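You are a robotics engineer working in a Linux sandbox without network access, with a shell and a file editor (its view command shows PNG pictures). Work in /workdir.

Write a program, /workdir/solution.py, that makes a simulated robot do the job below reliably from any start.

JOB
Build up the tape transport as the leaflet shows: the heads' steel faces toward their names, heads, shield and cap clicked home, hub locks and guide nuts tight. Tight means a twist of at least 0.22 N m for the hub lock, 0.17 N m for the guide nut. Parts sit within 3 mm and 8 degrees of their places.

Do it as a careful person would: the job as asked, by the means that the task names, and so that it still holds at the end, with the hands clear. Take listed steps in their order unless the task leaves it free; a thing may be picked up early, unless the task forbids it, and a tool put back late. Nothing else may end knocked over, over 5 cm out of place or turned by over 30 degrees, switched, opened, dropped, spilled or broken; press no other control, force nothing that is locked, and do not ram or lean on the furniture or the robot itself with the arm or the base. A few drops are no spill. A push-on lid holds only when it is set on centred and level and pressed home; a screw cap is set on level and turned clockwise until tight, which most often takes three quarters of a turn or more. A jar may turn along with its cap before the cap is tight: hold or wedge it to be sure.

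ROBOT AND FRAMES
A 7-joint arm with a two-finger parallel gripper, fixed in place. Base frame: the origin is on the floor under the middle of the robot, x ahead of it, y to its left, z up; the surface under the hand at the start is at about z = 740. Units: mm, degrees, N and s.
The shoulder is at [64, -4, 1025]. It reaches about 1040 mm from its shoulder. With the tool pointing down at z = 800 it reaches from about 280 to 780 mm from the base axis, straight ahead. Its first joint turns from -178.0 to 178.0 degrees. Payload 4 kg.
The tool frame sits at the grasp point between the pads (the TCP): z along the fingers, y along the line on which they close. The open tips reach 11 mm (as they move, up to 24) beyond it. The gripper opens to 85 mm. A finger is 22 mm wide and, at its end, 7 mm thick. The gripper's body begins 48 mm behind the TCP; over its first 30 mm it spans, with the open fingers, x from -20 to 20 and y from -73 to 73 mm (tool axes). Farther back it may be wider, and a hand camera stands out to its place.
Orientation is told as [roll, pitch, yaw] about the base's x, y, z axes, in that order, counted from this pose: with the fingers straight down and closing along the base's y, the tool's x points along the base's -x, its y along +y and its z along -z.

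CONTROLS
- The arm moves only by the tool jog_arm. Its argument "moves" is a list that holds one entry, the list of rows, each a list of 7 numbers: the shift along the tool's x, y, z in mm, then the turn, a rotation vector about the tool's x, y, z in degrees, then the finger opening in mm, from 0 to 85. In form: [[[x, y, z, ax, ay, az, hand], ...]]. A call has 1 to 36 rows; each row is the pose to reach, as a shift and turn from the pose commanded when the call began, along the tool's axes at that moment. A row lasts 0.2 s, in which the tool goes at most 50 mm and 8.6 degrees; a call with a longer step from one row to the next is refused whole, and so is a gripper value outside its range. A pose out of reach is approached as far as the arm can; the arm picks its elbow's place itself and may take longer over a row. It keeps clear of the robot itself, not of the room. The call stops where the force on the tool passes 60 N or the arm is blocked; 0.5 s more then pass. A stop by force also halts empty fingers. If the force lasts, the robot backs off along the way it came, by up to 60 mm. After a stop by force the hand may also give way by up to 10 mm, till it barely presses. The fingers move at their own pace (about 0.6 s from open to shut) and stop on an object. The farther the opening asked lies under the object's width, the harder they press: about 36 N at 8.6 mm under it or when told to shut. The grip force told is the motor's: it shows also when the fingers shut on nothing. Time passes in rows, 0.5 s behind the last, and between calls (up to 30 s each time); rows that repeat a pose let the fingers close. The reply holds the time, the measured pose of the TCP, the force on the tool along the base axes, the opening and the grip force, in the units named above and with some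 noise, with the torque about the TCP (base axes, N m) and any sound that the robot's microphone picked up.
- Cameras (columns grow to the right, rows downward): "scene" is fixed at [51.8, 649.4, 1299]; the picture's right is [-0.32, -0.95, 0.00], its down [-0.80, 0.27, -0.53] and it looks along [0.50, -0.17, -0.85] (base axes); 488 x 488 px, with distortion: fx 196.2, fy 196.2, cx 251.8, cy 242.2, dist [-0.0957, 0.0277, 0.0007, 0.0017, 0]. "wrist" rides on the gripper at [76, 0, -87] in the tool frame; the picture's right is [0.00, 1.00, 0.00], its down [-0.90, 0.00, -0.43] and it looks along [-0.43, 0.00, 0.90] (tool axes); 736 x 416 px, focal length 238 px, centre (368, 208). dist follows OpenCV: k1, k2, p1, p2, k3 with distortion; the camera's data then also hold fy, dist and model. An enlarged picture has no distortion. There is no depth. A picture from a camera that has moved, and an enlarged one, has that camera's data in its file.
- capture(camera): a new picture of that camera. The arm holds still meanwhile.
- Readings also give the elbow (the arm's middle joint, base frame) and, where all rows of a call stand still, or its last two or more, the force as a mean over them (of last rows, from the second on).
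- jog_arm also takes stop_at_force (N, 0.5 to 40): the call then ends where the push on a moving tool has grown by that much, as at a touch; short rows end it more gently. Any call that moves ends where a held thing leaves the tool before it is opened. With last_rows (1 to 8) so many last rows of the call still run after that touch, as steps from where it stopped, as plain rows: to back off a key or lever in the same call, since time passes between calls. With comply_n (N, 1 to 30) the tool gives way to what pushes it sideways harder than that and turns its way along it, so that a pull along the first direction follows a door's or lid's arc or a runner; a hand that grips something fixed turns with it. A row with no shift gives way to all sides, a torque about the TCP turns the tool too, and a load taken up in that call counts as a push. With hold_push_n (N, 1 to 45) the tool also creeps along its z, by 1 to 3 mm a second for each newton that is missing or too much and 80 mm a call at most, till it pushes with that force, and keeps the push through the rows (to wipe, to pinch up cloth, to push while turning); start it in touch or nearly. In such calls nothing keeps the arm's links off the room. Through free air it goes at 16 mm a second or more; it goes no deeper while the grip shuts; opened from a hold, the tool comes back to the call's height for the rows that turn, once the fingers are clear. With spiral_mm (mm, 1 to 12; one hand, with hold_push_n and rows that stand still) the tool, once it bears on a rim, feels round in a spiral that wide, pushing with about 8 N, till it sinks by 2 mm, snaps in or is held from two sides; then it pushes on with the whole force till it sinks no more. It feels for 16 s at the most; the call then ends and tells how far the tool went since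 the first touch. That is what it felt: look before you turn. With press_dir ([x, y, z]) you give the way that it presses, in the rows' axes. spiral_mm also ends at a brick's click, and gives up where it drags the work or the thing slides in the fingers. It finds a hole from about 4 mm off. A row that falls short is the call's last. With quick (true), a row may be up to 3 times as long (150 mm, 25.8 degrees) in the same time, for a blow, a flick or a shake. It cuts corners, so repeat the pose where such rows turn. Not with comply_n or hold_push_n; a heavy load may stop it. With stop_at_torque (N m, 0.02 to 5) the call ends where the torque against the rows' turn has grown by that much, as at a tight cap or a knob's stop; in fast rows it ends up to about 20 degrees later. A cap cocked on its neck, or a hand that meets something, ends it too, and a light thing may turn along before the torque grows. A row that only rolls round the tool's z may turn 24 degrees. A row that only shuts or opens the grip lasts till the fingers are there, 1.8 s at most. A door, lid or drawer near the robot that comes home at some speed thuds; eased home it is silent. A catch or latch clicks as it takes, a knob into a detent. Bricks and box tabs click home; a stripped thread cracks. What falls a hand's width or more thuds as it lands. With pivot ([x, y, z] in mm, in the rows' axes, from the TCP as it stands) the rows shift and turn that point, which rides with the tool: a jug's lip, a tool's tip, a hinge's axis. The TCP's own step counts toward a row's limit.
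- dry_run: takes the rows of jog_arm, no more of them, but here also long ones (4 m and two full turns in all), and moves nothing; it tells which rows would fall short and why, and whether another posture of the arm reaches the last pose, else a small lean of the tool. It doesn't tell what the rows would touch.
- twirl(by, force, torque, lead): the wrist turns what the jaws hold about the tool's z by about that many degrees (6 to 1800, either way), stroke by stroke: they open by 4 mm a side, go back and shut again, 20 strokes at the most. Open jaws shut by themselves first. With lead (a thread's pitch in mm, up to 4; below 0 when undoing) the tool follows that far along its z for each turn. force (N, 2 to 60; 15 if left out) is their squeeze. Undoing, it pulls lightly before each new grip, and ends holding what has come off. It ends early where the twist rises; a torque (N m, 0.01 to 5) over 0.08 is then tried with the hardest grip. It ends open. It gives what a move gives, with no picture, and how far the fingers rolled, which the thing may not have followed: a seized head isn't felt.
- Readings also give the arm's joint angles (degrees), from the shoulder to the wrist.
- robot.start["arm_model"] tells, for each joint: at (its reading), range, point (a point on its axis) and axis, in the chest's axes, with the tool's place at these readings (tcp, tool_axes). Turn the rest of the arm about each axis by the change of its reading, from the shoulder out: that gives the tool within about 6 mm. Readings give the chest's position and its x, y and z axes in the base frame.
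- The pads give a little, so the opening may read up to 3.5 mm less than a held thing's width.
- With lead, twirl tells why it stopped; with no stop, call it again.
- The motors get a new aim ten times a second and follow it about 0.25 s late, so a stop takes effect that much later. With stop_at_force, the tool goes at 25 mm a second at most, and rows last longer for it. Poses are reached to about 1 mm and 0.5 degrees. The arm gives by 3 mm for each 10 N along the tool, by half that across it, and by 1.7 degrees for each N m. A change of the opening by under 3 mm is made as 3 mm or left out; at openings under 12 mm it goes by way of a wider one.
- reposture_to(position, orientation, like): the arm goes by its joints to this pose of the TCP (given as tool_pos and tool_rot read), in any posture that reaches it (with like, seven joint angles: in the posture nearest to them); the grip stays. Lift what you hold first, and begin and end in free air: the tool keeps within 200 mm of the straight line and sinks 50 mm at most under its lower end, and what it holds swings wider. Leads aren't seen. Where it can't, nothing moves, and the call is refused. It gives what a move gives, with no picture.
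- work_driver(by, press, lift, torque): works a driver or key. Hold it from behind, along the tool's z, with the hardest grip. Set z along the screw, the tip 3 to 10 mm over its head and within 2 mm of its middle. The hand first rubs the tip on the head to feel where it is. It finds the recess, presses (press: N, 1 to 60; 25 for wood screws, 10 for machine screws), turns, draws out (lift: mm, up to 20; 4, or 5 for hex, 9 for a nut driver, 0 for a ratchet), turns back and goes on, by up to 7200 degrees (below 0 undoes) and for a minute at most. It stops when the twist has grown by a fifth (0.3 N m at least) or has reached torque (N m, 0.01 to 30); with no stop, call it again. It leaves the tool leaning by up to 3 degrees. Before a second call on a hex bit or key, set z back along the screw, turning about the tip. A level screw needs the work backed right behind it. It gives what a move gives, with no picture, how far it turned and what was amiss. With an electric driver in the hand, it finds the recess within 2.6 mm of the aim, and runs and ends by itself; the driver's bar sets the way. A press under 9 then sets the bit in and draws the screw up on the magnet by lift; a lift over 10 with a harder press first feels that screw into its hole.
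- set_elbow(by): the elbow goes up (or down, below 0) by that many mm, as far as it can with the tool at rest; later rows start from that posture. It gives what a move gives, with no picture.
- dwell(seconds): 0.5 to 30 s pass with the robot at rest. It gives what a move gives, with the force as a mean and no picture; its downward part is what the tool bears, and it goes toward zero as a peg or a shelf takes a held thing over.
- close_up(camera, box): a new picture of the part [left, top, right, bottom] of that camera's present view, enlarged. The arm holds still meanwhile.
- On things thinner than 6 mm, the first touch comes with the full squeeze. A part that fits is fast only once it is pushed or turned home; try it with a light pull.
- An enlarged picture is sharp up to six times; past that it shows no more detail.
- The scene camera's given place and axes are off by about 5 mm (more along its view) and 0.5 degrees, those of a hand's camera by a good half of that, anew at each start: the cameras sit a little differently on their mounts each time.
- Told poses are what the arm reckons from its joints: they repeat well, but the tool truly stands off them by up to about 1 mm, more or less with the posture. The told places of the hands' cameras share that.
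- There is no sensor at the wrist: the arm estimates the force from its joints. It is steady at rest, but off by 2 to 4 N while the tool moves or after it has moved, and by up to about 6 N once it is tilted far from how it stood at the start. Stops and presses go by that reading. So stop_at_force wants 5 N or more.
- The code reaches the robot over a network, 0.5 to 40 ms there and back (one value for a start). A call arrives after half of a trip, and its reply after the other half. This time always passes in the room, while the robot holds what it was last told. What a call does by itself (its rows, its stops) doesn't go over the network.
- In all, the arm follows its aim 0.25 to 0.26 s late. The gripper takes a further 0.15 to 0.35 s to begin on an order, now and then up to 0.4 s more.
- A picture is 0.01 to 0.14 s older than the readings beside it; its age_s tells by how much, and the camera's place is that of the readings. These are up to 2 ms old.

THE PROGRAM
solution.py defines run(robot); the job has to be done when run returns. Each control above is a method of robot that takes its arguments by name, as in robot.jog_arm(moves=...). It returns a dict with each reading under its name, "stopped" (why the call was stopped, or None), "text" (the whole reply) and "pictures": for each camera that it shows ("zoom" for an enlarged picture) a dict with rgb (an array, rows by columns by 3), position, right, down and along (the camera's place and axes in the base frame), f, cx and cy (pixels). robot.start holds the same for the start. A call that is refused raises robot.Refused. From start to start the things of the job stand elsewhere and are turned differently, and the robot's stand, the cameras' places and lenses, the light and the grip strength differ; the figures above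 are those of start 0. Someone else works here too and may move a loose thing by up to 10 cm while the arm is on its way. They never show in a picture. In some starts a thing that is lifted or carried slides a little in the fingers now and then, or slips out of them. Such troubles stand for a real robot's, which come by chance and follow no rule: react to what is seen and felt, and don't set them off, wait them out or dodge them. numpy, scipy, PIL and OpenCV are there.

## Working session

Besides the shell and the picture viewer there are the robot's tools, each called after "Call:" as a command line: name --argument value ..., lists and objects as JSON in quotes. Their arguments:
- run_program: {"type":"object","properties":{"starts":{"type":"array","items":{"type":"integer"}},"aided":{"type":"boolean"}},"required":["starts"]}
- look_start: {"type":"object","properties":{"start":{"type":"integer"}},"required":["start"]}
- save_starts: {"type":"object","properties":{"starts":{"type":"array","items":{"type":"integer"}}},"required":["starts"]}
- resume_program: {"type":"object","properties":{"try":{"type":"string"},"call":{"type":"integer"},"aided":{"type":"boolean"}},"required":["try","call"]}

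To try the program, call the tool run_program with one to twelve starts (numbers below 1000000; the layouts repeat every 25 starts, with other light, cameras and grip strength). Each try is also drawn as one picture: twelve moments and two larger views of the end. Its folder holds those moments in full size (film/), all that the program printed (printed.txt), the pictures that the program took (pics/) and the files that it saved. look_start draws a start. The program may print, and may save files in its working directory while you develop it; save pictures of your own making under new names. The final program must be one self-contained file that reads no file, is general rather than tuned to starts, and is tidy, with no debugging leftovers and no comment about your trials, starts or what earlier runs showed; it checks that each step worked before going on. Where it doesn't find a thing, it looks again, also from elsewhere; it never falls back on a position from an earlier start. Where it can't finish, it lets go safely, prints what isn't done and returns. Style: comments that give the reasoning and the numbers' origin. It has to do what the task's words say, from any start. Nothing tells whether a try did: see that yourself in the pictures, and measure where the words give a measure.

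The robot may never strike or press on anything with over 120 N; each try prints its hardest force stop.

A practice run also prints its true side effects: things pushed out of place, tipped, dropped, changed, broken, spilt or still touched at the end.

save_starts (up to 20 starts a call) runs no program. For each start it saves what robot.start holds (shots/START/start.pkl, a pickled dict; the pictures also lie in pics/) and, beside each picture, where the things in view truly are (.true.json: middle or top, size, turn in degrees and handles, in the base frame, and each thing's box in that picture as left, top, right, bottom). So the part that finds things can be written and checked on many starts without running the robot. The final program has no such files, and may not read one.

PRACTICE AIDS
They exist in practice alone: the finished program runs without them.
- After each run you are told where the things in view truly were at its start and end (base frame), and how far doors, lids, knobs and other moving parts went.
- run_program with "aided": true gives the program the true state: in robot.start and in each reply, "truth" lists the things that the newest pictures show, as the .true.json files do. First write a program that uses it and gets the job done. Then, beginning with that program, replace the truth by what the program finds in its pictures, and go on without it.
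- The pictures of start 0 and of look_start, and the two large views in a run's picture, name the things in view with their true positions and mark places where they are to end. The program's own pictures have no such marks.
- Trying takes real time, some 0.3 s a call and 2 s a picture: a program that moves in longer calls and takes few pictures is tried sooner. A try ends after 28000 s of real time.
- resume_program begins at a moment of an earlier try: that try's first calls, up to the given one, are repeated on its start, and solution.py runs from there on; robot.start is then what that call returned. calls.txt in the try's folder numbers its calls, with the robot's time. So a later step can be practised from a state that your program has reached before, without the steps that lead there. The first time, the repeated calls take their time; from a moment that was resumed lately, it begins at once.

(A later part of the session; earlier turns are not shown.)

```bash
cd /workdir; cat dev/p0*.py dev/p4*.py dev/p5*.py
```

```text
"""Builds up the tape transport as its leaflet shows.

The scene camera only finds the mat. All else is measured with the wrist camera, by laying models of the
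parts over its pictures; the deck serves as the target that tells how that camera sits on the hand.
For each step of the leaflet the part is looked at from close by, taken in a way that also suits its seat
(by way of the mat or the rack, if it has to be righted), measured again in the hand, and lowered by feel.
A step counts as done when the camera, a click or the rising twist says so. After a setback the hand is
made free, whatever is missing is searched for, and the step is begun again.

Lengths are in mm, angles in degrees and forces in N; a pose is a 4 x 4 frame.
"""
import contextlib
import functools
import itertools
import math
import re

import cv2
import numpy as np
from scipy import sparse
from scipy.spatial.transform import Rotation

X, Y, UP = np.eye(3)
FLIP = np.diag([-1.0, 1.0, -1.0])        # tool axes at roll = pitch = yaw = 0


def unit(v):
    v = np.asarray(v, float)
    return v / np.maximum(np.linalg.norm(v, axis=-1, keepdims=True), 1e-12)


def turn(axis, degrees):
    return Rotation.from_rotvec(unit(axis) * math.radians(degrees)).as_matrix()


def swing(a, b):
    """The shortest rotation that takes direction a to direction b."""
    axis = np.cross(a, b)
    if np.linalg.norm(axis) < 1e-9:
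        axis = np.cross(a, np.eye(3)[np.argmin(np.abs(a))])
    return turn(axis, angle(a, b))


def angle(a, b):
    return math.degrees(math.acos(np.clip(unit(a) @ unit(b), -1, 1)))


def heading(degrees):
    return np.array([math.cos(math.radians(degrees)), math.sin(math.radians(degrees)), 0.0])


def frame(R=np.eye(3), p=(0, 0, 0)):
    """A pose, or an array of poses, from rotations and places."""
    T = np.zeros(np.broadcast_shapes(np.shape(R)[:-2], np.shape(p)[:-1]) + (4, 4))
    T[..., :3, :3], T[..., :3, 3], T[..., 3, 3] = R, p, 1
    return T


def shift(x=0.0, y=0.0, z=0.0):
    return frame(p=(x, y, z))


def along(axis, distance, T):
    return frame(p=distance * axis) @ T


def inv(T):
    return frame(T[:3, :3].T, -T[:3, :3].T @ T[:3, 3])


def apply(T, points):
    return np.asarray(points, float) @ T[:3, :3].T + T[:3, 3]


def twist(v):
    """A small motion: three shifts in mm, then a rotation vector in radians."""
    return frame(Rotation.from_rotvec(v[3:]).as_matrix(), v[:3])


def apart(A, B):
    """Distance (mm) and angle (degrees) between two poses."""
    cos = (np.trace(A[:3, :3].T @ B[:3, :3]) - 1) / 2
    return np.linalg.norm(A[:3, 3] - B[:3, 3]), math.degrees(math.acos(np.clip(cos, -1, 1)))


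# All sizes were measured with the wrist camera. Outlines lie a little inside the chamfered edges.
TABLE_TOP, MAT_TOP, DECK_TOP = 740.0, 748.0, 788.3
TABLE_FRONT = -200         # the table's near edge, from the middle of the mat

# The deck's frame lies on its top, x along the long side, the heads' names toward -y.
SPINDLES = [(-100, 66), (100, 66)]
GUIDES = [(-148, -50), (148, -50)]
SOCKETS = [(-52, -30), (-10, -30), (32, -30)]
SHIELD_POSTS = [(-80, -30), (60, -30)]
PIN = (82, -94)
SLOTS = [(-60, 0), (0, 0), (60, 0)]


class Kind:
    """A sort of thing: its shape and colour, the attitudes that the search tries, and how it is held.

    grips: (frame, half width, half height, thickness, cost) of each pair of faces that the pads may
    close on, along the frame's y; on a round part the pads touch along a line, which has no width.
    alike: the turns that leave it looking the same; those that turn it over come last.
    """

    def __init__(self, name, shape, attitudes=(), tint=None, grips=(), alike=(np.eye(4),)):
        self.name, self.shape, self.attitudes, self.tint = name, shape, np.array(attitudes), tint
        self.grips, self.alike = grips, np.array(alike)
        self.round = not len(shape.boxes)
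        self.sure = 0.38 if shape.size > 35 else 0.58 if self.round else 0.48      # scores that look-alikes stay under


def leanings(tilts):
    """Rotations that lean the upright by these angles, in directions about 14 degrees apart."""
    return [turn(heading(way), tilt) for tilt in tilts
            for way in np.linspace(0, 360, max(1, round(26 * math.sin(math.radians(tilt)))), endpoint=False)]


def spun(rests, step, around=360):
    return [turn(UP, yaw) @ rest for rest in rests for yaw in np.arange(0, around, step)]


def turned(name, tint, steps, tilts, band, thickness, bores, pitch=1.5, blind=None):
    """A round part from its steps (radius, top), starting at z = 0; the pads hold it on a band (from, to).

    A `blind` bore ends at that height, where a groove runs round the part.
    """
    feet = [0] + [top for _, top in steps]
    rings = [(0, 0, r, 0) for r in bores]
    rings += [(0, 0, steps[0][0], blind) if blind else (0, 0, r, feet[-1]) for r in bores]
    shape = Shape([(0, 0, r, foot, top) for (r, top), foot in zip(steps, feet)], tints=[tint] * len(steps),
                  rings=rings, pitch=pitch, least=12 if blind else 3)
    alike = frame(spins(UP, np.arange(0, 360, 15)))
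    if len(steps) == 1 and not blind:
        alike = [*alike, *(frame(turn(X, 180), feet[-1] * UP) @ alike)]
    grips = [(shift(z=np.mean(band)), 0, np.ptp(band) / 2, thickness, 0)]
    if len(steps) == 1:
        grips.append((frame(turn(X, 90), (0, 0, feet[-1] / 2)), 6, 6, feet[-1], 0))
    return Kind(name, shape, leanings(tilts), tint, grips, alike)


def head(name, tint):
    """A head's frame lies under its body, in the middle of the peg; the steel face looks along -y.

    That face mirrors the mat and shows no clear edges, so it is mostly the peg that tells the attitude,
    and a grip from face to back is best: it settles what the camera measures least well.
    """
    shape = Shape(boxes=[(-9.7, 9.7, -6.9, 10.7, 0.3, 21.6), (-5.6, 5.6, -3.15, 3.15, -6.8, 0.3)],
                  curves=[[heading(a) * (9.8, -5.8, 0) + (0, -7, z) for a in range(12, 180, 12)] for z in (0.3, 21.6)],
                  plain=[(-8.4, 8.4, -10.2, -6.9, 0.5, 21.4), (-4.5, 4.5, -12.6, -10.2, 0.5, 21.4)],
                  tints=[tint, "brass"], pitch=1.8, least=10)
    rests = [turn(axis, 90) for axis in (X, -X, Y, -Y)] + [turn(X, 180), np.eye(3)]
    tipped = [turn(heading(way), tilt) @ rest for rest in rests for tilt in (18, 36) for way in range(0, 360, 90)]
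    tipped += [turn(heading(way), 26) @ rest for rest in rests for way in range(45, 360, 90)]
    grips = [(frame(turn(UP, yaw), (0, -1, 11)), 4, 11, 24, 0) for yaw in (0, 180)]
    grips += [(frame(turn(UP, yaw), (0, 1, 11)), 8, 11, 20, 1.5) for yaw in (90, 270)]
    grips += [(frame(turn(X, roll), (0, 0, 7.4)), 6, 4, 29, 0) for roll in (90, 270)]
    return Kind(name, shape, spun(rests, 10) + spun(tipped, 20), tint, grips)


DECK = Kind("deck", Shape(
    rounds=[(*p, *size) for p in SPINDLES for size in ((10.3, 0, 3), (3.9, 3, 51.2))]
    + [(*p, *size) for p in GUIDES for size in ((7.9, 0, 4), (2.9, 4, 47.3))]
    + [(*p, *size) for p in SHIELD_POSTS for size in ((5, 0, 35.4), (3, 35.4, 43.3))]
    + [(82, -68, 7.6, 0, 4), (82, -68, 3.9, 4, 27.5), (*PIN, 2.9, 5, 30.3)],
    boxes=[(-179.2, 179.2, -124.2, 124.2, -4, 0), (-68, 48, -44, -16, 0, 8), (29.7, 90.3, -101.3, -86.7, 0, 5)],
    plain=[(-179.2, 179.2, -124.2, 124.2, -40, -4)], rings=[(*p, 49.3, 0) for p in SPINDLES],
    panels=[(x - 6.55, x + 6.55, y - 4.15, y + 4.15, 8) for x, y in SOCKETS]
    + [(x - 19.15, x + 19.15, -68.4, -56.1, 0) for x, _ in SOCKETS],
    tints=[None] * 15 + ["bright", "black"], pitch=3), spun([np.eye(3)], 3), "bright")
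RACK = Kind("rack", Shape(boxes=[(-85, 85, -18, 18, 0, 10)], tints=["wood"],
                          panels=[(x - 6.6, x + 6.6, -4.15, 4.15, 10) for x, _ in SLOTS]),
            spun([np.eye(3)], 3, 180), "wood")
MAT = Kind("mat", Shape(boxes=[(-439.5, 439.5, -159.5, 159.5, -8, 0)], pitch=8))
LEAFLET = Kind("leaflet", Shape(boxes=[(-220, 220, -5, 300, -30, 7)], pitch=12))
LEAFLET_SLOPE = 62

ANY_TILT = (0, 13, 26, 39, 55, 72, 90)
REEL = turned("reel table", "steel", [(44.5, 6), (15.4, 20)], (0, 6, 12, 24, 36, 48, 61, 75),
              (6.5, 20), 32, [4.8], pitch=2)
ADAPTOR = turned("hub adaptor", "black", [(37.8, 8), (24.8, 30)], (0, 8, 16, 28, 40, 54, 70, 87, 104, 120),
                 (10, 30), 50, [4.7], pitch=2)
LOCK = turned("hub lock", "orange", [(16, 16)], ANY_TILT, (2, 16), 32, [4.4])
FLANGE = turned("guide flange", "steel", [(15.6, 8)], ANY_TILT, (0, 8), 32, [3.9])
SLEEVE = turned("guide sleeve", "pale", [(10.4, 15.6)], ANY_TILT, (0.5, 15.6), 21, [3.5])
NUT = turned("guide nut", "brass", [(12.1, 13)], ANY_TILT, (1.5, 13), 24.5, [3.8])
ROLLER = turned("pinch roller", "black", [(18, 15.4)], ANY_TILT, (1, 15.4), 36, [3.5, 7.6])
CAP = turned("cap", "red", [(10.8, 12.6)], ANY_TILT + (108, 125, 141, 160, 180), (0.5, 12.6), 22, [3.6], blind=10)
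SHIELD = Kind("shield", Shape(boxes=[(-80, 80, -16.9, 16.9, 0.2, 11.8)], tints=["blue"],
                              rings=[(x, 0, 3.6, z) for x in (-70, 70) for z in (0.2, 11.8)]),
              spun([turn(X, roll) for roll in (0, -15, 15, -30, 30, -60, 60, 90)]
                   + [turn(Y, -12), turn(Y, 12)], 3, 180), "blue",
              [(shift(x, 0, 6), 9, 6, 34, x / 7) for x in (0, 30, 55)], frame(spins(UP, [0, 180])))
HEADS = ERASE, RECORD, PLAY = head("erase head", "glossy"), head("record head", "red"), head("play head", "green")
STOCK = {RACK: 1, SHIELD: 1, REEL: 2, ADAPTOR: 2, ROLLER: 1, LOCK: 2, NUT: 2, SLEEVE: 2, FLANGE: 4, CAP: 1, RECORD: 1,
         PLAY: 1, ERASE: 1}


def reach_of(width):
    """How far the fingertips stand beyond the TCP; they swing on links of 57 mm."""
    return 24 - 57.15 * (0.996 - math.sqrt(1 - ((width / 2 - 5.2) / 57.15) ** 2))


def hand_boxes(width):
    """The two fingers from tip to knuckle, the palm, then with 5 mm to spare: body, camera, housings and wrist.

    A finger is 22 mm wide and 7 mm thick at its end, and the camera sits at (76, 0, -87) in the tool frame.
    """
    w, tip = width / 2, reach_of(width)
    finger = [(11, w, w + 7.5, tip - 14, tip), (11, w, w + 10, tip - 26, tip - 14), (11, w, w + 15, tip - 38, tip - 26),
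              (19.5, min(w, 12), w + 32, -78, tip - 38)]
    return [(-x, x, *sorted((s * y0, s * y1)), z0, z1) for x, y0, y1, z0, z1 in finger for s in (-1, 1)] + [
        (-20, 20, -40, 40, -78, -54), (-45, 45, -48, 48, -142, -74), (45, 109, -27, 27, -130, -74),
        (-80, 95, -53, 53, -200, -135), (-53, 53, -53, 53, -355, -200)]


@functools.lru_cache(None)
def hand_shape(width):
    return Shape(boxes=hand_boxes(width)[:10], pitch=40)


@functools.lru_cache(None)
def hand_points(width):
    """Points on the hand, tips first, close enough together that no post fits between them."""
    clouds = []
    for number, box in enumerate(hand_boxes(width)):
        step = 3.7 if number < 4 else 6.5 if number < 11 else 11
        axes = [np.linspace(low, high, math.ceil((high - low) / step) + 1) for low, high in np.reshape(box, (3, 2))]
        points = np.stack(np.meshgrid(*axes), -1).reshape(-1, 3)
        clouds.append(points[((points == box[0::2]) | (points == box[1::2])).any(1)])
    return np.vstack(clouds)


@functools.lru_cache(None)
def grasp_families(kind):
    """All ways to hold a part, as (thickness, tool poses in the part's frame, their costs), best first.

    Within a family the tool leans alike about the closing line, and differs in depth and side shift.
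    The more of the held faces lies well within the pads, the lower the cost.
    """
    families, leans = [], np.arange(-180, 180, 7.5)
    for (faces, half_width, half_height, thickness, cost), lean in itertools.product(kind.grips, leans):
        contact = apply(faces, [(x * half_width, 0, z * half_height)
                                for x in (-1, 0, 1) for z in np.linspace(-0.95, 0.95, 20)])
        tip, fingers, found = reach_of(thickness), hand_points(round(thickness + 5))[:450], []
        for side, depth in itertools.product((0, -3.5, 3.5, -7, 7), np.arange(half_height - 1.6, -5, -1.25)):
            grasp = faces @ frame(turn(Y, lean) @ FLIP) @ shift(x=side, z=depth - tip)
            x, _, z = apply(inv(grasp), contact).T
            share = np.mean(ramp(np.abs(x), 10.5, 8) * ramp(tip - z, 0, 2.5))
            if share > 0.28 and kind.shape.distance(apply(grasp, fingers)).min() > 1.2:
                found.append((cost - 2 * math.log(share) + 0.04 * abs(side), grasp))
        if found:
            costs, grasps = zip(*sorted(found, key=lambda item: item[0]))
            families.append((thickness, np.array(grasps), costs))
    return families


class Seat:
    """Where a part goes on the deck or the rack, and how it is made fast there.

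    z is the height of its underside when it is home, mouth that at which it first meets its post
    or socket. A screwed part has a torque to reach and a thread's pitch.
    """

    def __init__(self, kind, xy, z, mouth, click=False, torque=0.0, pitch=0.0, base=DECK, yaw=0):
        self.kind, self.pose, self.mouth, self.base = kind, frame(turn(UP, yaw), (*xy, z)), mouth, base
        self.depth = mouth - z
        self.entry = 0.9 if click and kind in HEADS else 4        # sunk by that much, it has found its hole
        self.click, self.torque, self.pitch = click, torque, pitch


def rack_seats(kind, xy):
    """The two ways in which a head can stand in a slot of the rack."""
    return [Seat(kind, xy, 10, 17, base=RACK, yaw=yaw) for yaw in (0, 180)]


# The leaflet's steps in their order. The torques asked lie well over those needed (0.22 and 0.17 N m).
STEPS = [
    *(Seat(REEL, xy, 3, 52) for xy in SPINDLES),
    *(Seat(ADAPTOR, xy, 9, 52) for xy in SPINDLES),
    *(Seat(LOCK, xy, 39, 52, torque=0.34, pitch=1.25) for xy in SPINDLES),
    *(Seat(kind, xy, 8, 15, click=True) for kind, xy in zip(HEADS, SOCKETS)),
    Seat(SHIELD, np.mean(SHIELD_POSTS, 0), 35, 44, click=True),
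    *(Seat(FLANGE, xy, 4, 48) for xy in GUIDES),
    *(Seat(SLEEVE, xy, 12, 48) for xy in GUIDES),
    *(Seat(FLANGE, xy, 28, 48) for xy in GUIDES),
    *(Seat(NUT, xy, 36, 48, torque=0.27, pitch=1.0) for xy in GUIDES),
    Seat(ROLLER, PIN, 5, 31),
    Seat(CAP, PIN, 21, 31, click=True),
]


def level_grid(centre, cell, nx, ny=None):
    x, y = np.meshgrid(np.arange(-nx, nx + 1), np.arange(-(ny or nx), (ny or nx) + 1))
    return np.dstack([x, y, 0 * x]) * cell + centre


def edge_field(image):
    """The edges of an image as cosine and sine of twice their direction; faint ones count less."""
    light = np.log(image.astype(np.float32) + 20)
    gx, gy = (cv2.Sobel(light, cv2.CV_32F, *d) / 8 for d in ((1, 0), (0, 1)))
    a, b = (gy * gy - gx * gx).sum(2), -2 * (gx * gy).sum(2)
    return np.stack([a, b]) / (np.hypot(a, b) + 0.05 ** 2)


def bustle(field, radius):
    """How thickly edges of different directions lie round each place; one straight edge counts nothing."""
    a, b, busy = (blur(layer, radius) for layer in (*field, np.hypot(*field)))
    return busy - np.hypot(a, b)


def tint_weights(shape, seen):
    """Shares of the skin's patches in the colour score: a small patch of its own colour counts much."""
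    solids = shape.skin[:, 7].astype(int)
    weights = {}
    for name in set(shape.tints) - {None}:
        area = seen * np.isin(solids, [i for i, tint in enumerate(shape.tints) if tint == name])
        weights[name] = area / np.sqrt(area.sum(-1, keepdims=True) + 1e-6)
    total = sum(w.sum(-1, keepdims=True) for w in weights.values())
    return {name: w / (total + 1e-6) for name, w in weights.items()}


def matches(shape, R, views, spot, span, covers):
    """For each attitude R, the pose near a spot on the ground whose outline and colours match best, as (score, pose).

    The model is laid over each picture at every shift; the pictures' scores are then added up for each place in space.
    """
    cell = max(shape.size / 28, 0.9)
    n, k = math.ceil(span / cell), math.ceil(1.5 * shape.size / cell)
    rise = -((shape.points - shape.middle) @ R[:, 2].T).min(0)
    middles = spot + rise[:, None] * UP
    centre = spot + rise.mean() * UP
    places = np.array(list(itertools.product(range(-n, n + 1), range(-n, n + 1), np.array([-6, -3, 0, 3, 6]) / cell)))
    margin = n + math.ceil(8 / cell)
    grid = level_grid(centre, cell, k + margin)
    # In doubt, a thing lies low and on the ground.
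    total = np.add.outer(np.float32(-0.003 * rise), np.float32(-0.003 * cell * np.abs(places[:, 2])))
    for view in views:
        eye = view.pose[:3, 3]
        seen = view.sees(grid, covers).astype(np.float32)
        if seen[k:-k, k:-k].mean() < 0.3:
            continue

        def flat(points):
            ray = np.einsum("nij,nkj->nki", R, points - shape.middle) + middles[:, None] - eye
            return (eye[:2] + ray[..., :2] * (centre[2] - eye[2]) / ray[..., 2:] - centre[:2]) / cell

        eyes = np.einsum("nij,ni->nj", R, eye - middles) + shape.middle
        points, directions, shown = shape.edges(eyes, every=2)
        at = flat(points)
        dx, dy = np.moveaxis(unit(flat(points + 0.1 * directions) - at), -1, 0)
        share = shown / (shown.sum(1, keepdims=True) + 1e-6)
        layers = [(blur(field * seen, 0.7), at, share * weight) for field, weight in
                  zip(edge_field(view.plan(view.rgb, grid)), (dx * dx - dy * dy, 2 * dx * dy))]
        at = flat(np.broadcast_to(shape.skin[:, :3], (len(R), len(shape.skin), 3)))
        layers += [(view.plan(view.tint(name), grid) * seen, at, 0.6 * weight)
                   for name, weight in tint_weights(shape, shape.faces(eyes)).items()]
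        score = 0
        for image, at, weight in layers:
            rows, items = np.nonzero(weight)
            x, y = np.clip(np.rint(at[rows, items]).astype(int) + k, 0, 2 * k).T
            used, columns = np.unique(y * (2 * k + 1) + x, return_inverse=True)
            windows = np.lib.stride_tricks.sliding_window_view(image, (2 * margin + 1,) * 2)[divmod(used, 2 * k + 1)]
            model = sparse.csr_matrix((weight[rows, items].astype(np.float32), (rows, columns)), (len(R), len(used)))
            score += model @ windows.reshape(len(used), (2 * margin + 1) ** 2)
        slant = (centre - eye)[:2] / (eye[2] - centre[2])
        x, y = np.clip(np.rint(places[:, :2] + places[:, 2:] * slant).astype(int) + margin, 0, 2 * margin).T
        for sums, scores in zip(total, score):
            sums += scores[y * (2 * margin + 1) + x]
    return zip(total.max(1), frame(R, middles + places[total.argmax(1)] * cell - R @ shape.middle))


def guesses(kind, views, spot, span, covers, count):
    """The poses near a spot that match best and differ from one another. Blocks of attitudes keep the arrays small."""
    blocks, poses = np.array_split(kind.attitudes, math.ceil(len(kind.attitudes) / 550)), []
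    found = [match for block in blocks for match in matches(kind.shape, block, views, spot, span, covers)]
    for _, pose in sorted(found, key=lambda match: -match[0]):
        if all((angle(pose[:3, 2], other[:3, 2]) if kind.round else apart(pose, other)[1]) > 22 for other in poses):
            poses.append(pose)
            if len(poses) == count:
                break
    return poses


def spill(kind, pose, view):
    """How much of the thing's colour lies 4 mm outside its outline, where there should be none."""
    if kind.tint in ("steel", "pale"):       # the table's own colour
        return 0.0
    middle = apply(pose, kind.shape.middle)
    centre, ways = view.project(middle), np.array([heading(a)[:2] for a in range(0, 360, 15)])
    support = ((view.project(apply(pose, kind.shape.points)) - centre) @ ways.T).max(0)
    support += 4 * view.f / np.linalg.norm(middle - view.pose[:3, 3])
    radii = (support / np.maximum(ways @ ways.T, 1e-3)).min(1)
    return sample(view.tint("black" if kind is ERASE else kind.tint), (centre + radii[:, None] * ways)[None]).mean()


def judge(kind, pose, views, covers=()):
    """How well the pictures bear out a pose, from 0 to 1: its edges, and less so its colours."""
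    shape = kind.shape
    edges = edge_support(shape, pose, views, covers, slack=max(0.7, shape.size / 120))
    points, fits, areas = apply(pose, shape.skin[:, :3]), [], []
    for view in views:
        seen = shape.faces(apply(inv(pose), view.pose[None, :3, 3]))[0] * view.sees(points, covers)
        pixels = view.project(points)[None]
        fit = sum(weight @ sample(view.tint(name), pixels)[0] for name, weight in tint_weights(shape, seen).items())
        fits.append(min(1.0, fit / 0.8) * ramp(spill(kind, pose, view), 0.8, 0.3))
        areas.append(seen.sum())
    return edges * (0.25 + 0.75 * np.average(fits, weights=areas)) if sum(areas) else 0.0


def settle(shape, pose, views, covers=(), reach=None):
    """Fits a guess. One picture alone hardly tells the height, which is then kept as it is."""
    reach = reach or max(2.0, shape.size / 22)
    middle = apply(pose, shape.middle)[None]
    spread = 2.0 if sum(view.sees(middle, covers)[0] for view in views) > 1 else 0.1
    return fit_pose(shape, pose, views, np.geomspace(reach, 0.7, 4), covers, (pose, np.eye(4), (9, 9, spread, 1, 1, 1)))


def identify(kind, views, spot, span, covers=()):
    """The three best poses of a thing near a spot on the ground, as (score, pose), best first."""
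    views = [view for view in views if view.sees(level_grid(spot + 4 * UP, kind.shape.size / 2, 1), covers).any()]
    poses = [settle(kind.shape, pose, views, covers) for pose in guesses(kind, views, spot, span, covers, 3)]
    return sorted(((judge(kind, pose, views, covers), pose) for pose in poses), key=lambda found: -found[0])


class Chart:
    """Pictures laid onto a level grid, to find the spots where a kind of thing may lie.

    `trust` weighs the scores of what is found at these spots.
    """

    CELL = 2.0

    def __init__(self, views, grid, allowed, trust):
        self.views, self.grid, self.trust = views, grid, trust
        self.fields = [edge_field(view.plan(view.rgb, grid)) for view in views]
        self.seen, self.known = [view.sees(grid) & allowed for view in views], 0

    def likeness(self, number, seen, kind, radius):
        """Blobs of the thing's colour and size, with circles of its radius or with edges of all directions."""
        view, field = self.views[number], self.fields[number] * seen
        tint = view.plan(view.tint(kind.tint), self.grid) * seen
        inner = blur(tint, 0.6 * radius)
        blob = inner - blur(tint, 1.5 * radius) / (blur(seen, 1.5 * radius) + 0.01)
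        if kind.round:
            x, y = np.meshgrid(*[np.arange(-math.ceil(radius) - 4, math.ceil(radius) + 5)] * 2)
            ring = np.exp(-((np.hypot(x, y) - radius) / 1.2) ** 2)
            ring = ring / ring.sum() * -np.exp(2j * np.arctan2(y, x))
            circle = cv2.filter2D(field[0], -1, ring.real) + cv2.filter2D(field[1], -1, ring.imag)
            return 0.5 * blob + circle * ramp(inner, 0, 0.5)
        return 0.5 * np.maximum(blob, 0) + 2 * bustle(field, radius) * ramp(inner, 0, 0.4) if kind in HEADS else blob

    def spots(self, kind, count, covers):
        """The likeliest spots that no known thing covers, best first."""
        radius = (kind.shape.rounds[0, 2] if kind.round else 0.5 * kind.shape.size) / self.CELL
        score = np.zeros(self.grid.shape[:2], np.float32)
        for number, (view, seen) in enumerate(zip(self.views, self.seen)):
            seen[seen] = view.sees(self.grid[seen], covers[self.known:])
            seen = cv2.erode(seen.astype(np.float32), np.ones((3, 3)))
            likeness = np.maximum(self.likeness(number, seen, kind, radius) * seen, 0)
            score += blur(cv2.dilate(likeness ** 2, np.ones((5, 5))), 2)
        self.known = len(covers)
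        score /= np.maximum(blur(np.sum(self.seen, 0, np.float32), 3), 1)
        spots = []
        while len(spots) < count and score.max() > 0.06 ** 2:
            row, column = np.unravel_index(score.argmax(), score.shape)
            spots.append(self.grid[row, column])
            cv2.circle(score, (int(column), int(row)), int(1.3 * radius) + 5, 0, -1)
        return spots


class OutlineChart(Chart):
    """Goes by outlines alone: this shows a part whatever its attitude and its colour in that light."""

    def likeness(self, number, seen, kind, radius):
        return bustle(self.fields[number] * seen, radius) * math.sqrt(radius)


class ChangeChart(OutlineChart):
    """Heeds only the outlines that earlier pictures from the same places did not show."""

    def __init__(self, views, earlier, grid, trust):
        super().__init__(views, grid, True, trust)
        for view, old, seen, field in zip(views, earlier, self.seen, self.fields):
            seen &= old.sees(grid)
            ratio = np.log((view.plan(view.rgb, grid) + np.float32(20)) / (old.plan(old.rgb, grid) + np.float32(20)))
            field *= ramp(np.linalg.norm(ratio - np.median(ratio[seen], 0), axis=2), 0.15, 0.4)


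def find_mat(view):
    """The mat in the scene picture, as (score, pose): a green oblong with no green around its two ends."""
    cell = 8.0
    x, y, _ = np.abs(np.moveaxis(level_grid(0, cell, 61, 26), -1, 0))
    inner = (x < MAT.shape.boxes[0, 1]) & (y < MAT.shape.boxes[0, 3])
    wings, border = inner & (x > 190), ~inner & (x > 190)        # the deck hides the middle
    kernel = (wings / wings.sum() - border / border.sum()).astype(np.float32)
    found = []
    for yaw in np.arange(-180, 0, 1.5):
        plane = frame(turn(UP, yaw), (0, 0, MAT_TOP))
        grid = apply(plane, level_grid(550 * Y, cell, 112, 68))
        image, seen = view.plan(view.rgb, grid), view.sees(grid)
        lit = seen & (image.max(2) > 60)
        if lit.any():
            light = np.log(image.astype(np.float32) + 20)
            green = np.minimum(light[..., 1] - light[..., 0], light[..., 1] - light[..., 2])
            green = ramp(green - np.median(green[lit]), 0, 0.15) * seen
            score = cv2.filter2D(green, -1, kernel, borderType=cv2.BORDER_CONSTANT)
            found.append((score.max(), frame(plane[:3, :3], grid.reshape(-1, 3)[score.argmax()])))
    return max(found, key=lambda item: item[0], default=(0, None))


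def find_leaflet(views, mat, covers):
    """The leaflet stands behind the mat; its foot is a bright edge as long as the sheet is wide."""
    cell, found = 2.0, []
    for yaw in np.arange(-30, 30.5, 1.0):
        plane = mat @ frame(turn(UP, yaw), (0, 280, TABLE_TOP - MAT_TOP))
        grid = apply(plane, level_grid(0, cell, 200, 65))
        behind = apply(inv(mat), grid)[..., 1] > MAT.shape.boxes[0, 3] + 20     # the mat's edge looks much like it
        total = weight = 0
        for view in views:
            light = np.log(view.plan(view.rgb, grid).mean(2) + 20)
            seen = view.sees(grid, covers) & behind
            total += np.clip(np.roll(light, -2, 0) - np.roll(light, 2, 0), 0, 0.12) * seen
            weight += seen
        score = cv2.blur(total / np.maximum(weight, 1), (round(420 / cell), 1))[2:-2]
        found.append((score.max(), frame(plane[:3, :3], grid[2:-2].reshape(-1, 3)[score.argmax()])))
    return max(found, key=lambda item: item[0])[1] @ frame(turn(X, LEAFLET_SLOPE))
```

```bash
cd /workdir; cat dev/p6*.py dev/p7*.py; ls runs/062_start22 | head -80
```

```text
class Thing:
    """A thing whose pose is known.

    `seat` is set while it sits on one, `fast` once it is clicked in or tight, and `sided` once it
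    is known which of two like faces has to be on top.
    """

    def __init__(self, kind, pose, score=1.0, seat=None):
        self.kind, self.shape, self.pose, self.score = kind, kind.shape, pose, score
        self.seat, self.cached = seat, None
        self.fast = self.doubtful = self.sided = False

    @property
    def middle(self):
        return apply(self.pose, self.shape.middle)

    def like_poses(self):
        return self.pose @ self.kind.alike[(self.kind.alike[:, 2, 2] > 0) | (not self.sided)]

    def overlaps(self, other):
        """Whether they share their middle, or more than an eighth of either one's skin lies within the other."""
        gap = np.linalg.norm(self.middle - other.middle)
        return gap < 5 or gap < 2 * (self.shape.size + other.shape.size) and any(
            (b.shape.distance(apply(inv(b.pose) @ a.pose, a.shape.skin[:, :3])) < -1.0).mean() > 0.12
            for a, b in ((self, other), (other, self)))

    def heights(self):
        """The corner (x, y) and the heights of its top on a 1 mm grid."""
        if self.cached is None or np.abs(self.cached[0] - self.pose)[:3].max() > 1e-3:
            points = apply(self.pose, self.shape.points)
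            low, high = np.floor(points.min(0) - 4).astype(int), np.ceil(points.max(0) + 4).astype(int)
            above = np.stack(np.mgrid[low[0]:high[0], low[1]:high[1], high[2]:high[2] + 1], -1)[:, :, 0]
            depth = self.shape.entry(apply(inv(self.pose), above), -self.pose[2, :3])
            self.cached = self.pose, low[:2], (high[2] - depth).astype(np.float32)
        return self.cached[1:]


class Relief:
    """The height of all that stands on the table, widened by a margin; the hand has to stay above it."""

    CORNER = np.array([-700, -1300])

    def __init__(self, things, margin=2):
        self.top = np.full((2100, 2600), TABLE_TOP, np.float32)
        for thing in things:
            corner, heights = thing.heights()
            x, y = corner - self.CORNER
            patch = self.top[x:x + heights.shape[0], y:y + heights.shape[1]]
            np.maximum(patch, heights, out=patch)
        self.top = cv2.dilate(self.top, cv2.getStructuringElement(cv2.MORPH_ELLIPSE, (2 * margin + 1,) * 2))

    def height(self, points):
        x, y = np.moveaxis(np.rint(points[..., :2] - self.CORNER).astype(int), -1, 0)
        return self.top[x.clip(0, self.top.shape[0] - 1), y.clip(0, self.top.shape[1] - 1)]

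    def clears(self, poses, points, gap):
        """For each pose, whether all points that ride with it lie at least `gap` above the relief."""
        left = np.arange(len(poses))
        for chunk in np.split(points, [150, 600]):
            placed = chunk @ poses[left, :3, :3].transpose(0, 2, 1) + poses[left, None, :3, 3]
            left = left[(placed[..., 2] - self.height(placed) >= gap).all(1)]
        return np.isin(np.arange(len(poses)), left)


# What is known before a fit, as spreads along and about three axes (mm, radians). They are set about ten
# times tighter than the true doubt, as the many points of one edge don't err independently.
LEVEL = (30, 30, 0.01, 1e-5, 1e-5, 0.1)                # the mat: anywhere, but flat on the table
RESTING = (3, 3, 0.02, 0.002, 0.002, 0.05)             # on the ground: free to slide and turn there
STANDING = (0.3, 0.3, 0.03, 0.0002, 0.0002, 0.002)     # the deck or the rack, since it was last measured
SEATED = (0.3, 0.3, 1, 0.02, 0.02, 0.02)               # on a post: free to slide along it
GRIPPED = (1, 0.1, 0.02, 0.001, 0.01, 0.002)           # between the pads, in the tool's axes
SLID = (3, 0.1, 0.5, 0.001, 0.05, 0.002)               # the same, once it has slid there


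def outward(point):
    return unit(np.asarray(point) * (1, 1, 0))


def hanging(ahead, lean=0.0, roll=0.0):
    """Tool axes with the fingers down and the camera on the side `ahead`, leaning that way and rolled."""
    return turn(np.cross(ahead, UP), lean) @ np.c_[ahead, np.cross(ahead, UP), -UP] @ turn(UP, roll)


class Bench:
    """The arm, its camera and what is known of the things on the table."""

    def __init__(self, robot):
        self.robot, self.arm = robot, Arm(robot)
        self.lens = View(robot.start["pictures"]["wrist"])
        self.camera = inv(self.arm.pose) @ self.lens.told          # its told place in the tool frame
        self.mount, self.white = np.eye(4), np.ones(3)
        self.things = []
        self.held = self.hold = None                               # the thing in the hand, and its pose there
        self.deck = self.mat = self.leaflet = None
        self.vantage = self.first_views = None                     # where the first overview aimed, and its pictures
        self.mistaken = []                                         # finds that a close look did not bear out
        self.dropped = set()                                       # kinds that may have fallen onto the deck
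        self.asides = itertools.cycle((0, -40, 40))                # angles of joint 1 at which the arm may wait
        self.taken = None                                          # a spot on the mat that proved not to be free
        self.snags = []                                            # tool poses with which a part could not be taken

    def relief(self, without=None, margin=2):
        return Relief([thing for thing in self.things if thing is not without and thing is not self.held], margin)

    def covers(self, without=None):
        return [(thing.shape, thing.pose) for thing in self.things
                if thing not in (without, self.held, self.mat)]

    def outline(self, opening):
        """Points on the hand at this opening, or on the hand and what it holds."""
        if self.held:
            return np.vstack([apply(self.hold, self.held.shape.points[::4]), hand_points(round(self.arm.width))])
        return hand_points(round(opening))

    def inboard(self, poses):
        """A way for a carried part that swings no nearer to the table's front edge than it has to."""
        y = apply(inv(self.mat.pose), poses[:, :3, 3])[:, 1]
        return frame(p=np.outer((min(y[0], y[-1], TABLE_FRONT + 100) - y).clip(0), self.mat.pose[:3, 1])) @ poses

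    def travel(self, T, opening=None, least_rise=0.0):
        """Goes to a pose by the lowest way that keeps the hand and what it holds clear of everything."""
        arm = self.arm
        opening = arm.opening if opening is None else min(opening, 85.0)
        points, relief = self.outline(max(arm.width, opening)), self.relief(margin=10)
        for attempt in range(3):                   # rows that fell short may have done so only on the way
            if attempt == 2 or arm.tangled():
                arm.untangle()
            for rise, drop in sorted(itertools.product((0, 30, 70, 120, 200), repeat=2), key=sum):
                up, over, down = arm.route(T, max(rise, least_rise), drop)
                over = self.inboard(over) if self.held and attempt == 0 else over
                if relief.clears(over[np.r_[:len(over):6, -1]], points, 14).all():
                    break
            if arm.follow(paced([*up, *over, *down]) + [T, T], opening):
                DEBUG('joints', arm)
                return arm.lift_elbow()
            if arm.reply["stopped"] and "robot's body" not in arm.reply["stopped"]:
                slipped = self.held and "left the tool" in arm.reply["stopped"]
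                reason = f"the {self.held.kind.name} slipped out" if slipped else "the hand was stopped"
                raise Setback(reason, arm.pose[:3, 3])
        arm.kin.barred.append(arm.kin.wrist(T))
        raise Setback("a pose was out of reach")

    def picture(self, point=None, half=None):
        """A picture from the wrist: the whole view, or enlarged to `half` mm to each side of a point."""
        if point is None:
            shot = self.robot.capture(camera="wrist")["pictures"]["wrist"]
        else:
            local = apply(inv(self.arm.pose @ self.camera @ self.mount), point)
            size = np.array(self.lens.rgb.shape[1::-1])
            side = size / size[0] * np.clip(half * self.lens.f / max(local[2], 1), size[0] / 12, size[0] / 2)
            middle = np.clip(local[:2] / max(local[2], 1) * self.lens.f + self.lens.centre, side, size - side)
            box = [round(v) for v in (*(middle - side), *(middle + side))]
            shot = self.robot.close_up(camera="wrist", box=box)["pictures"]["zoom"]
        view = View(shot, self.mount, self.white)
        # The camera's told place strays from the tool's by half a millimetre with the posture, and
        # moves go by the tool's. The picture's axes are told more finely, though.
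        self.arm.pose = frame(view.told[:3, :3] @ self.camera[:3, :3].T, self.arm.pose[:3, 3])
        view.told = self.arm.pose @ self.camera
        view.pose = view.told @ self.mount
        view.covers = [(hand_shape(round(self.arm.width)), self.arm.pose)]
        if self.held:
            view.covers.append((self.held.shape, self.arm.pose @ self.hold))
        return view

    def stance(self, R, point, distance):
        """The tool pose with axes R that has a point straight ahead of the camera."""
        return frame(R, point - R @ apply(self.camera, distance * UP))

    def overview(self, mat):
        """Pictures of the whole work area from 42 cm above it, at twice the camera's plain scale."""
        views = []
        for x, y, lean in ((-340, -70, 8), (-340, 60, 21), (0, 60, 21), (0, -70, 8), (360, -70, 8), (360, 60, 21)):
            R = hanging(mat[:3, 1], lean)
            tools = frame(R, apply(mat, [(share * x, y, 420) for share in (1, 0.85, 0.6)]) - R @ self.camera[:3, 3])
            self.travel(tools[np.argmin(self.arm.kin.strain(tools) + (0, 0.5, 3))], 85)
            ahead = self.arm.pose @ self.camera
            views.append(self.picture(apply(ahead, (0.1 * x, -120, 420)), 325))
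            if (x, y) == (0, 60):
                wide = self.picture()
        return views, wide

    def survey(self):
        """Finds the mat with the scene camera, then all the rest with the wrist camera."""
        if self.arm.reply is not self.robot.start:       # looking again: the arm goes out of the scene camera's way
            self.travel(self.arm.kin.poses(np.array([[next(self.asides), 15, 0, 85, 0, 80, 0]]))[0])
        score, mat = find_mat(View(self.robot.capture(camera="scene")["pictures"]["scene"]))
        if score < 0.25:                                 # about 0.6 with the mat in plain view
            raise Setback("the mat was not found")
        views, wide = self.overview(mat)
        table = apply(mat, [(x, y, TABLE_TOP - MAT_TOP) for x in (*range(-560, -460, 10), *range(460, 560, 10))
                            for y in range(-120, 200, 10)]).reshape(20, -1, 3)
        greys = np.vstack([view.plan(view.rgb, table)[view.sees(table)] for view in views]) + 1.0
        self.white = np.median(greys / greys.mean(1, keepdims=True), 0)
        for view in views:
            view.white = self.white
        score, deck = identify(DECK, views, mat[:3, 3], 120)[0]
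        if score < 0.3:
            raise Setback("the deck was not found")
        self.deck, self.mat = Thing(DECK, deck), Thing(MAT, mat)
        self.things = [self.mat, self.deck]
        self.fit_mat(mat, views)
        self.leaflet = Thing(LEAFLET, find_leaflet([wide, *views], self.mat.pose, self.covers()))
        self.things.append(self.leaflet)
        self.calibrate(views)
        self.fit_mat(mat, views)
        DEBUG('survey', self, views, wide)
        self.take_stock(views)
        self.vantage, self.first_views = mat, views
        for view in views:
            view.cached = view.tints = None

    def fit_mat(self, guess, views):
        """The scene picture leaves the mat up to 25 mm off, and other things' edges run beside its own."""
        covers = self.covers()
        mats = [fit_pose(MAT.shape, guess @ shift(x, y), views, (14, 9, 5, 3, 1.5), covers, (guess, guess, LEVEL))
                for x, y in itertools.product(range(-24, 25, 12), repeat=2)]
        self.mat.pose = max(mats, key=lambda pose: edge_support(MAT.shape, pose, views, covers, slack=1.5))

    def calibrate(self, views):
        """With the deck as a target, seen from six more sides, finds how the camera sits on the hand."""
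        deck, close = self.deck.pose, []
        sides = (0, 140, 300), (25, 60, 220), (-12, 0, 240), (25, -60, 220), (0, -140, 300), (0, -70, 200)
        for lean, roll, distance in sides:
            tools = np.array([self.stance(hanging(outward(deck[:3, 3]), lean + more, roll), deck[:3, 3], distance)
                              for more in (0, 10, -10, 20, -20)])
            self.travel(tools[np.argmin(self.arm.kin.strain(tools) + (0, 0.3, 0.3, 0.8, 0.8))])
            close.append(self.picture(deck[:3, 3], 200))
        deck, mount = fit_mount(DECK.shape, deck, views + close, self.mount, (8, 6, 4, 3, 2, 1.2))
        tilted = angle(deck[:3, 2], UP) > 0.7            # then two of its feet stand beside the mat
        height = DECK_TOP - (MAT_TOP - TABLE_TOP) / 2 * tilted
        self.deck.pose, self.mount = fit_mount(DECK.shape, deck, views + close, mount, (1.2, 0.8, 0.5), height)
        for view in views:
            view.pose = view.told @ self.mount
        DEBUG('calibrate', self, views, close)
        if edge_support(DECK.shape, self.deck.pose, close) < 0.52:       # about 0.68 for a true fit
            raise Setback("the pictures of the deck did not agree")

    def ground(self, points):
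        """The points, set down on the deck, the mat or the table."""
        z = np.full(points.shape[:-1], TABLE_TOP)
        for thing in (self.mat, self.deck):
            for box in thing.shape.boxes:
                local = apply(inv(thing.pose), np.concatenate([points[..., :2], z[..., None]], -1))
                inside = ((local[..., :2] > box[[0, 2]]) & (local[..., :2] < box[[1, 3]])).all(-1)
                z = z + inside * np.maximum(box[5] - local[..., 2], 0)
        return np.concatenate([points[..., :2], z[..., None]], -1)

    def footings(self, kind, point, without=None):
        """Where a part may rest near a point: on the ground, or if it fell, on anything that stands round there."""
        if kind not in self.dropped:
            return [self.ground(point)]
        heights = self.relief(without).height(level_grid(point, 3, 7))
        return [np.r_[point[:2], z] for z in np.arange(heights.min(), heights.max() + 6, 12)]

    def rested(self, shape, pose, doubt=4):
        """A pose freed of the errors in lean (degrees) and height (mm) that the pictures leave."""
        flat = unit(np.where(np.abs(pose[2, :3]) < math.radians(doubt), 0, pose[2, :3]))
        R = swing(pose[:3, :3] @ flat, UP) @ pose[:3, :3]
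        pose = frame(R, apply(pose, shape.middle) - R @ shape.middle)
        points = apply(pose, shape.points)
        gap = (points[:, 2] - self.ground(points)[:, 2]).min() - 0.2
        return shift(z=-gap) @ pose if gap < doubt else pose

    def plausible(self, thing):
        """Whether a find is on the table, shares no room with a known thing or a post's foot, and was not ruled out."""
        posts = np.c_[DECK.shape.rounds[:, :2], DECK.shape.rounds[:, 3] + 3]
        return (apply(inv(self.mat.pose), thing.middle)[1] > TABLE_FRONT
                and thing.shape.distance(apply(inv(thing.pose) @ self.deck.pose, posts)).min() > -2
                and not any(thing.overlaps(other) for other in self.things if other not in (self.mat, self.held))
                and not any(other.kind is thing.kind and np.linalg.norm(other.middle - thing.middle) < 15
                            and thing.score < 1.2 * other.score for other in self.mistaken))

    def lacking(self, kind):
        return STOCK[kind] - sum(thing.kind is kind for thing in self.things)

    def work_area(self):
        """A grid over the table from its front edge to the leaflet, at the height of a small part's middle."""
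        return self.ground(apply(self.mat.pose, level_grid((10, 50, 0), Chart.CELL, 290, 126))) + 8 * UP

    def strays(self, views):
        """Spots where these pictures show an outline that no known thing accounts for, the clearest first.

        A look from close by takes in 70 mm to all sides, so a rag's many folds count as two or three spots.
        """
        grid, spots = self.work_area(), []
        bare = self.relief(margin=7).height(grid) < MAT_TOP + 1
        bare &= apply(inv(self.mat.pose), grid)[..., 1] > TABLE_FRONT + 12
        for spot in OutlineChart(views, grid, bare, 1.0).spots(ERASE, 30, self.covers()):
            if all(np.linalg.norm(spot - other) > 70 for other in spots):
                spots.append(spot)
        return spots[:7]

    def take_stock(self, views, earlier=None):
        """Looks in these pictures for the things whose places are not known: large ones first, doubtful ones last."""
        grid = self.work_area()
        on_deck, doubtful = grid[..., 2] > MAT_TOP + 20, []
        charts = [(Chart(views, grid, ~on_deck, 1.0), STOCK)]
        if earlier:                # high enough to pass over the rack and the shield
            charts.insert(0, (ChangeChart(views, earlier, grid + 6 * UP, 1.4), STOCK))
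        elif self.dropped:         # on the deck or its posts, where sockets and printing look much like parts
            charts += [(Chart(views, grid + rise * UP, on_deck, 0.8), self.dropped) for rise in (0, 34)]
        for chart, kinds in charts:
            for kind in filter(self.lacking, kinds):
                for spot in chart.spots(kind, self.lacking(kind) + 5, self.covers()):
                    span = max(12, kind.shape.size / 2)
                    finds = [Thing(kind, self.rested(kind.shape, pose, 15 if kind is RACK else 4), score * chart.trust)
                             for footing in self.footings(kind, spot)
                             for score, pose in identify(kind, views, footing, span, self.covers())]
                    thing = max(filter(self.plausible, finds), key=lambda thing: thing.score, default=None)
                    DEBUG('cand', kind, thing, chart, spot)
                    if thing:
                        thing.doubtful = thing.score < kind.sure or chart.trust < 1
                        (doubtful if thing.doubtful else self.things).append(thing)
                    if not self.lacking(kind):
                        break
        for thing in sorted(doubtful, key=lambda thing: thing.kind.sure - thing.score):
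            if thing.score > 0.5 * thing.kind.sure and self.lacking(thing.kind) and self.plausible(thing):
                self.things.append(thing)


calls.txt
d001_survey.jpg
d001_survey.pkl
d002_locate.jpg
d002_locate.pkl
d003_inspect.jpg
d003_inspect.pkl
d004_search.jpg
d004_search.pkl
d005_search.jpg
d005_search.pkl
d006_search.jpg
d006_search.pkl
d007_search.jpg
d007_search.pkl
d008_search.jpg
d008_search.pkl
d009_search.jpg
d009_search.pkl
d010_inspect.jpg
d010_inspect.pkl
d011_search.jpg
d011_search.pkl
d012_locate.jpg
d012_locate.pkl
d013_inspect.jpg
d013_inspect.pkl
d014_search.jpg
d014_search.pkl
d015_search.jpg
d015_search.pkl
d016_search.jpg
d016_search.pkl
d017_search.jpg
d017_search.pkl
d018_search.jpg
d018_search.pkl
d019_search.jpg
d019_search.pkl
d020_inspect.jpg
d020_inspect.pkl
d021_search.jpg
d021_search.pkl
d022_search.jpg
d022_search.pkl
d023_search.jpg
d023_search.pkl
d024_search.jpg
d024_search.pkl
d025_search.jpg
d025_search.pkl
d026_inspect.jpg
d026_inspect.pkl
d027_search.jpg
d027_search.pkl
d028_search.jpg
d028_search.pkl
d029_inspect.jpg
d029_inspect.pkl
d030_search.jpg
d030_search.pkl
d031_search.jpg
d031_search.pkl
d032_inspect.jpg
d032_inspect.pkl
d033_search.jpg
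d033_search.pkl
d034_locate.jpg
d034_locate.pkl
d035_inspect.jpg
d035_inspect.pkl
d036_search.jpg
d036_search.pkl
d037_search.jpg
d037_search.pkl
d038_search.jpg
d038_search.pkl
d039_search.jpg
d039_search.pkl
d040_search.jpg
```

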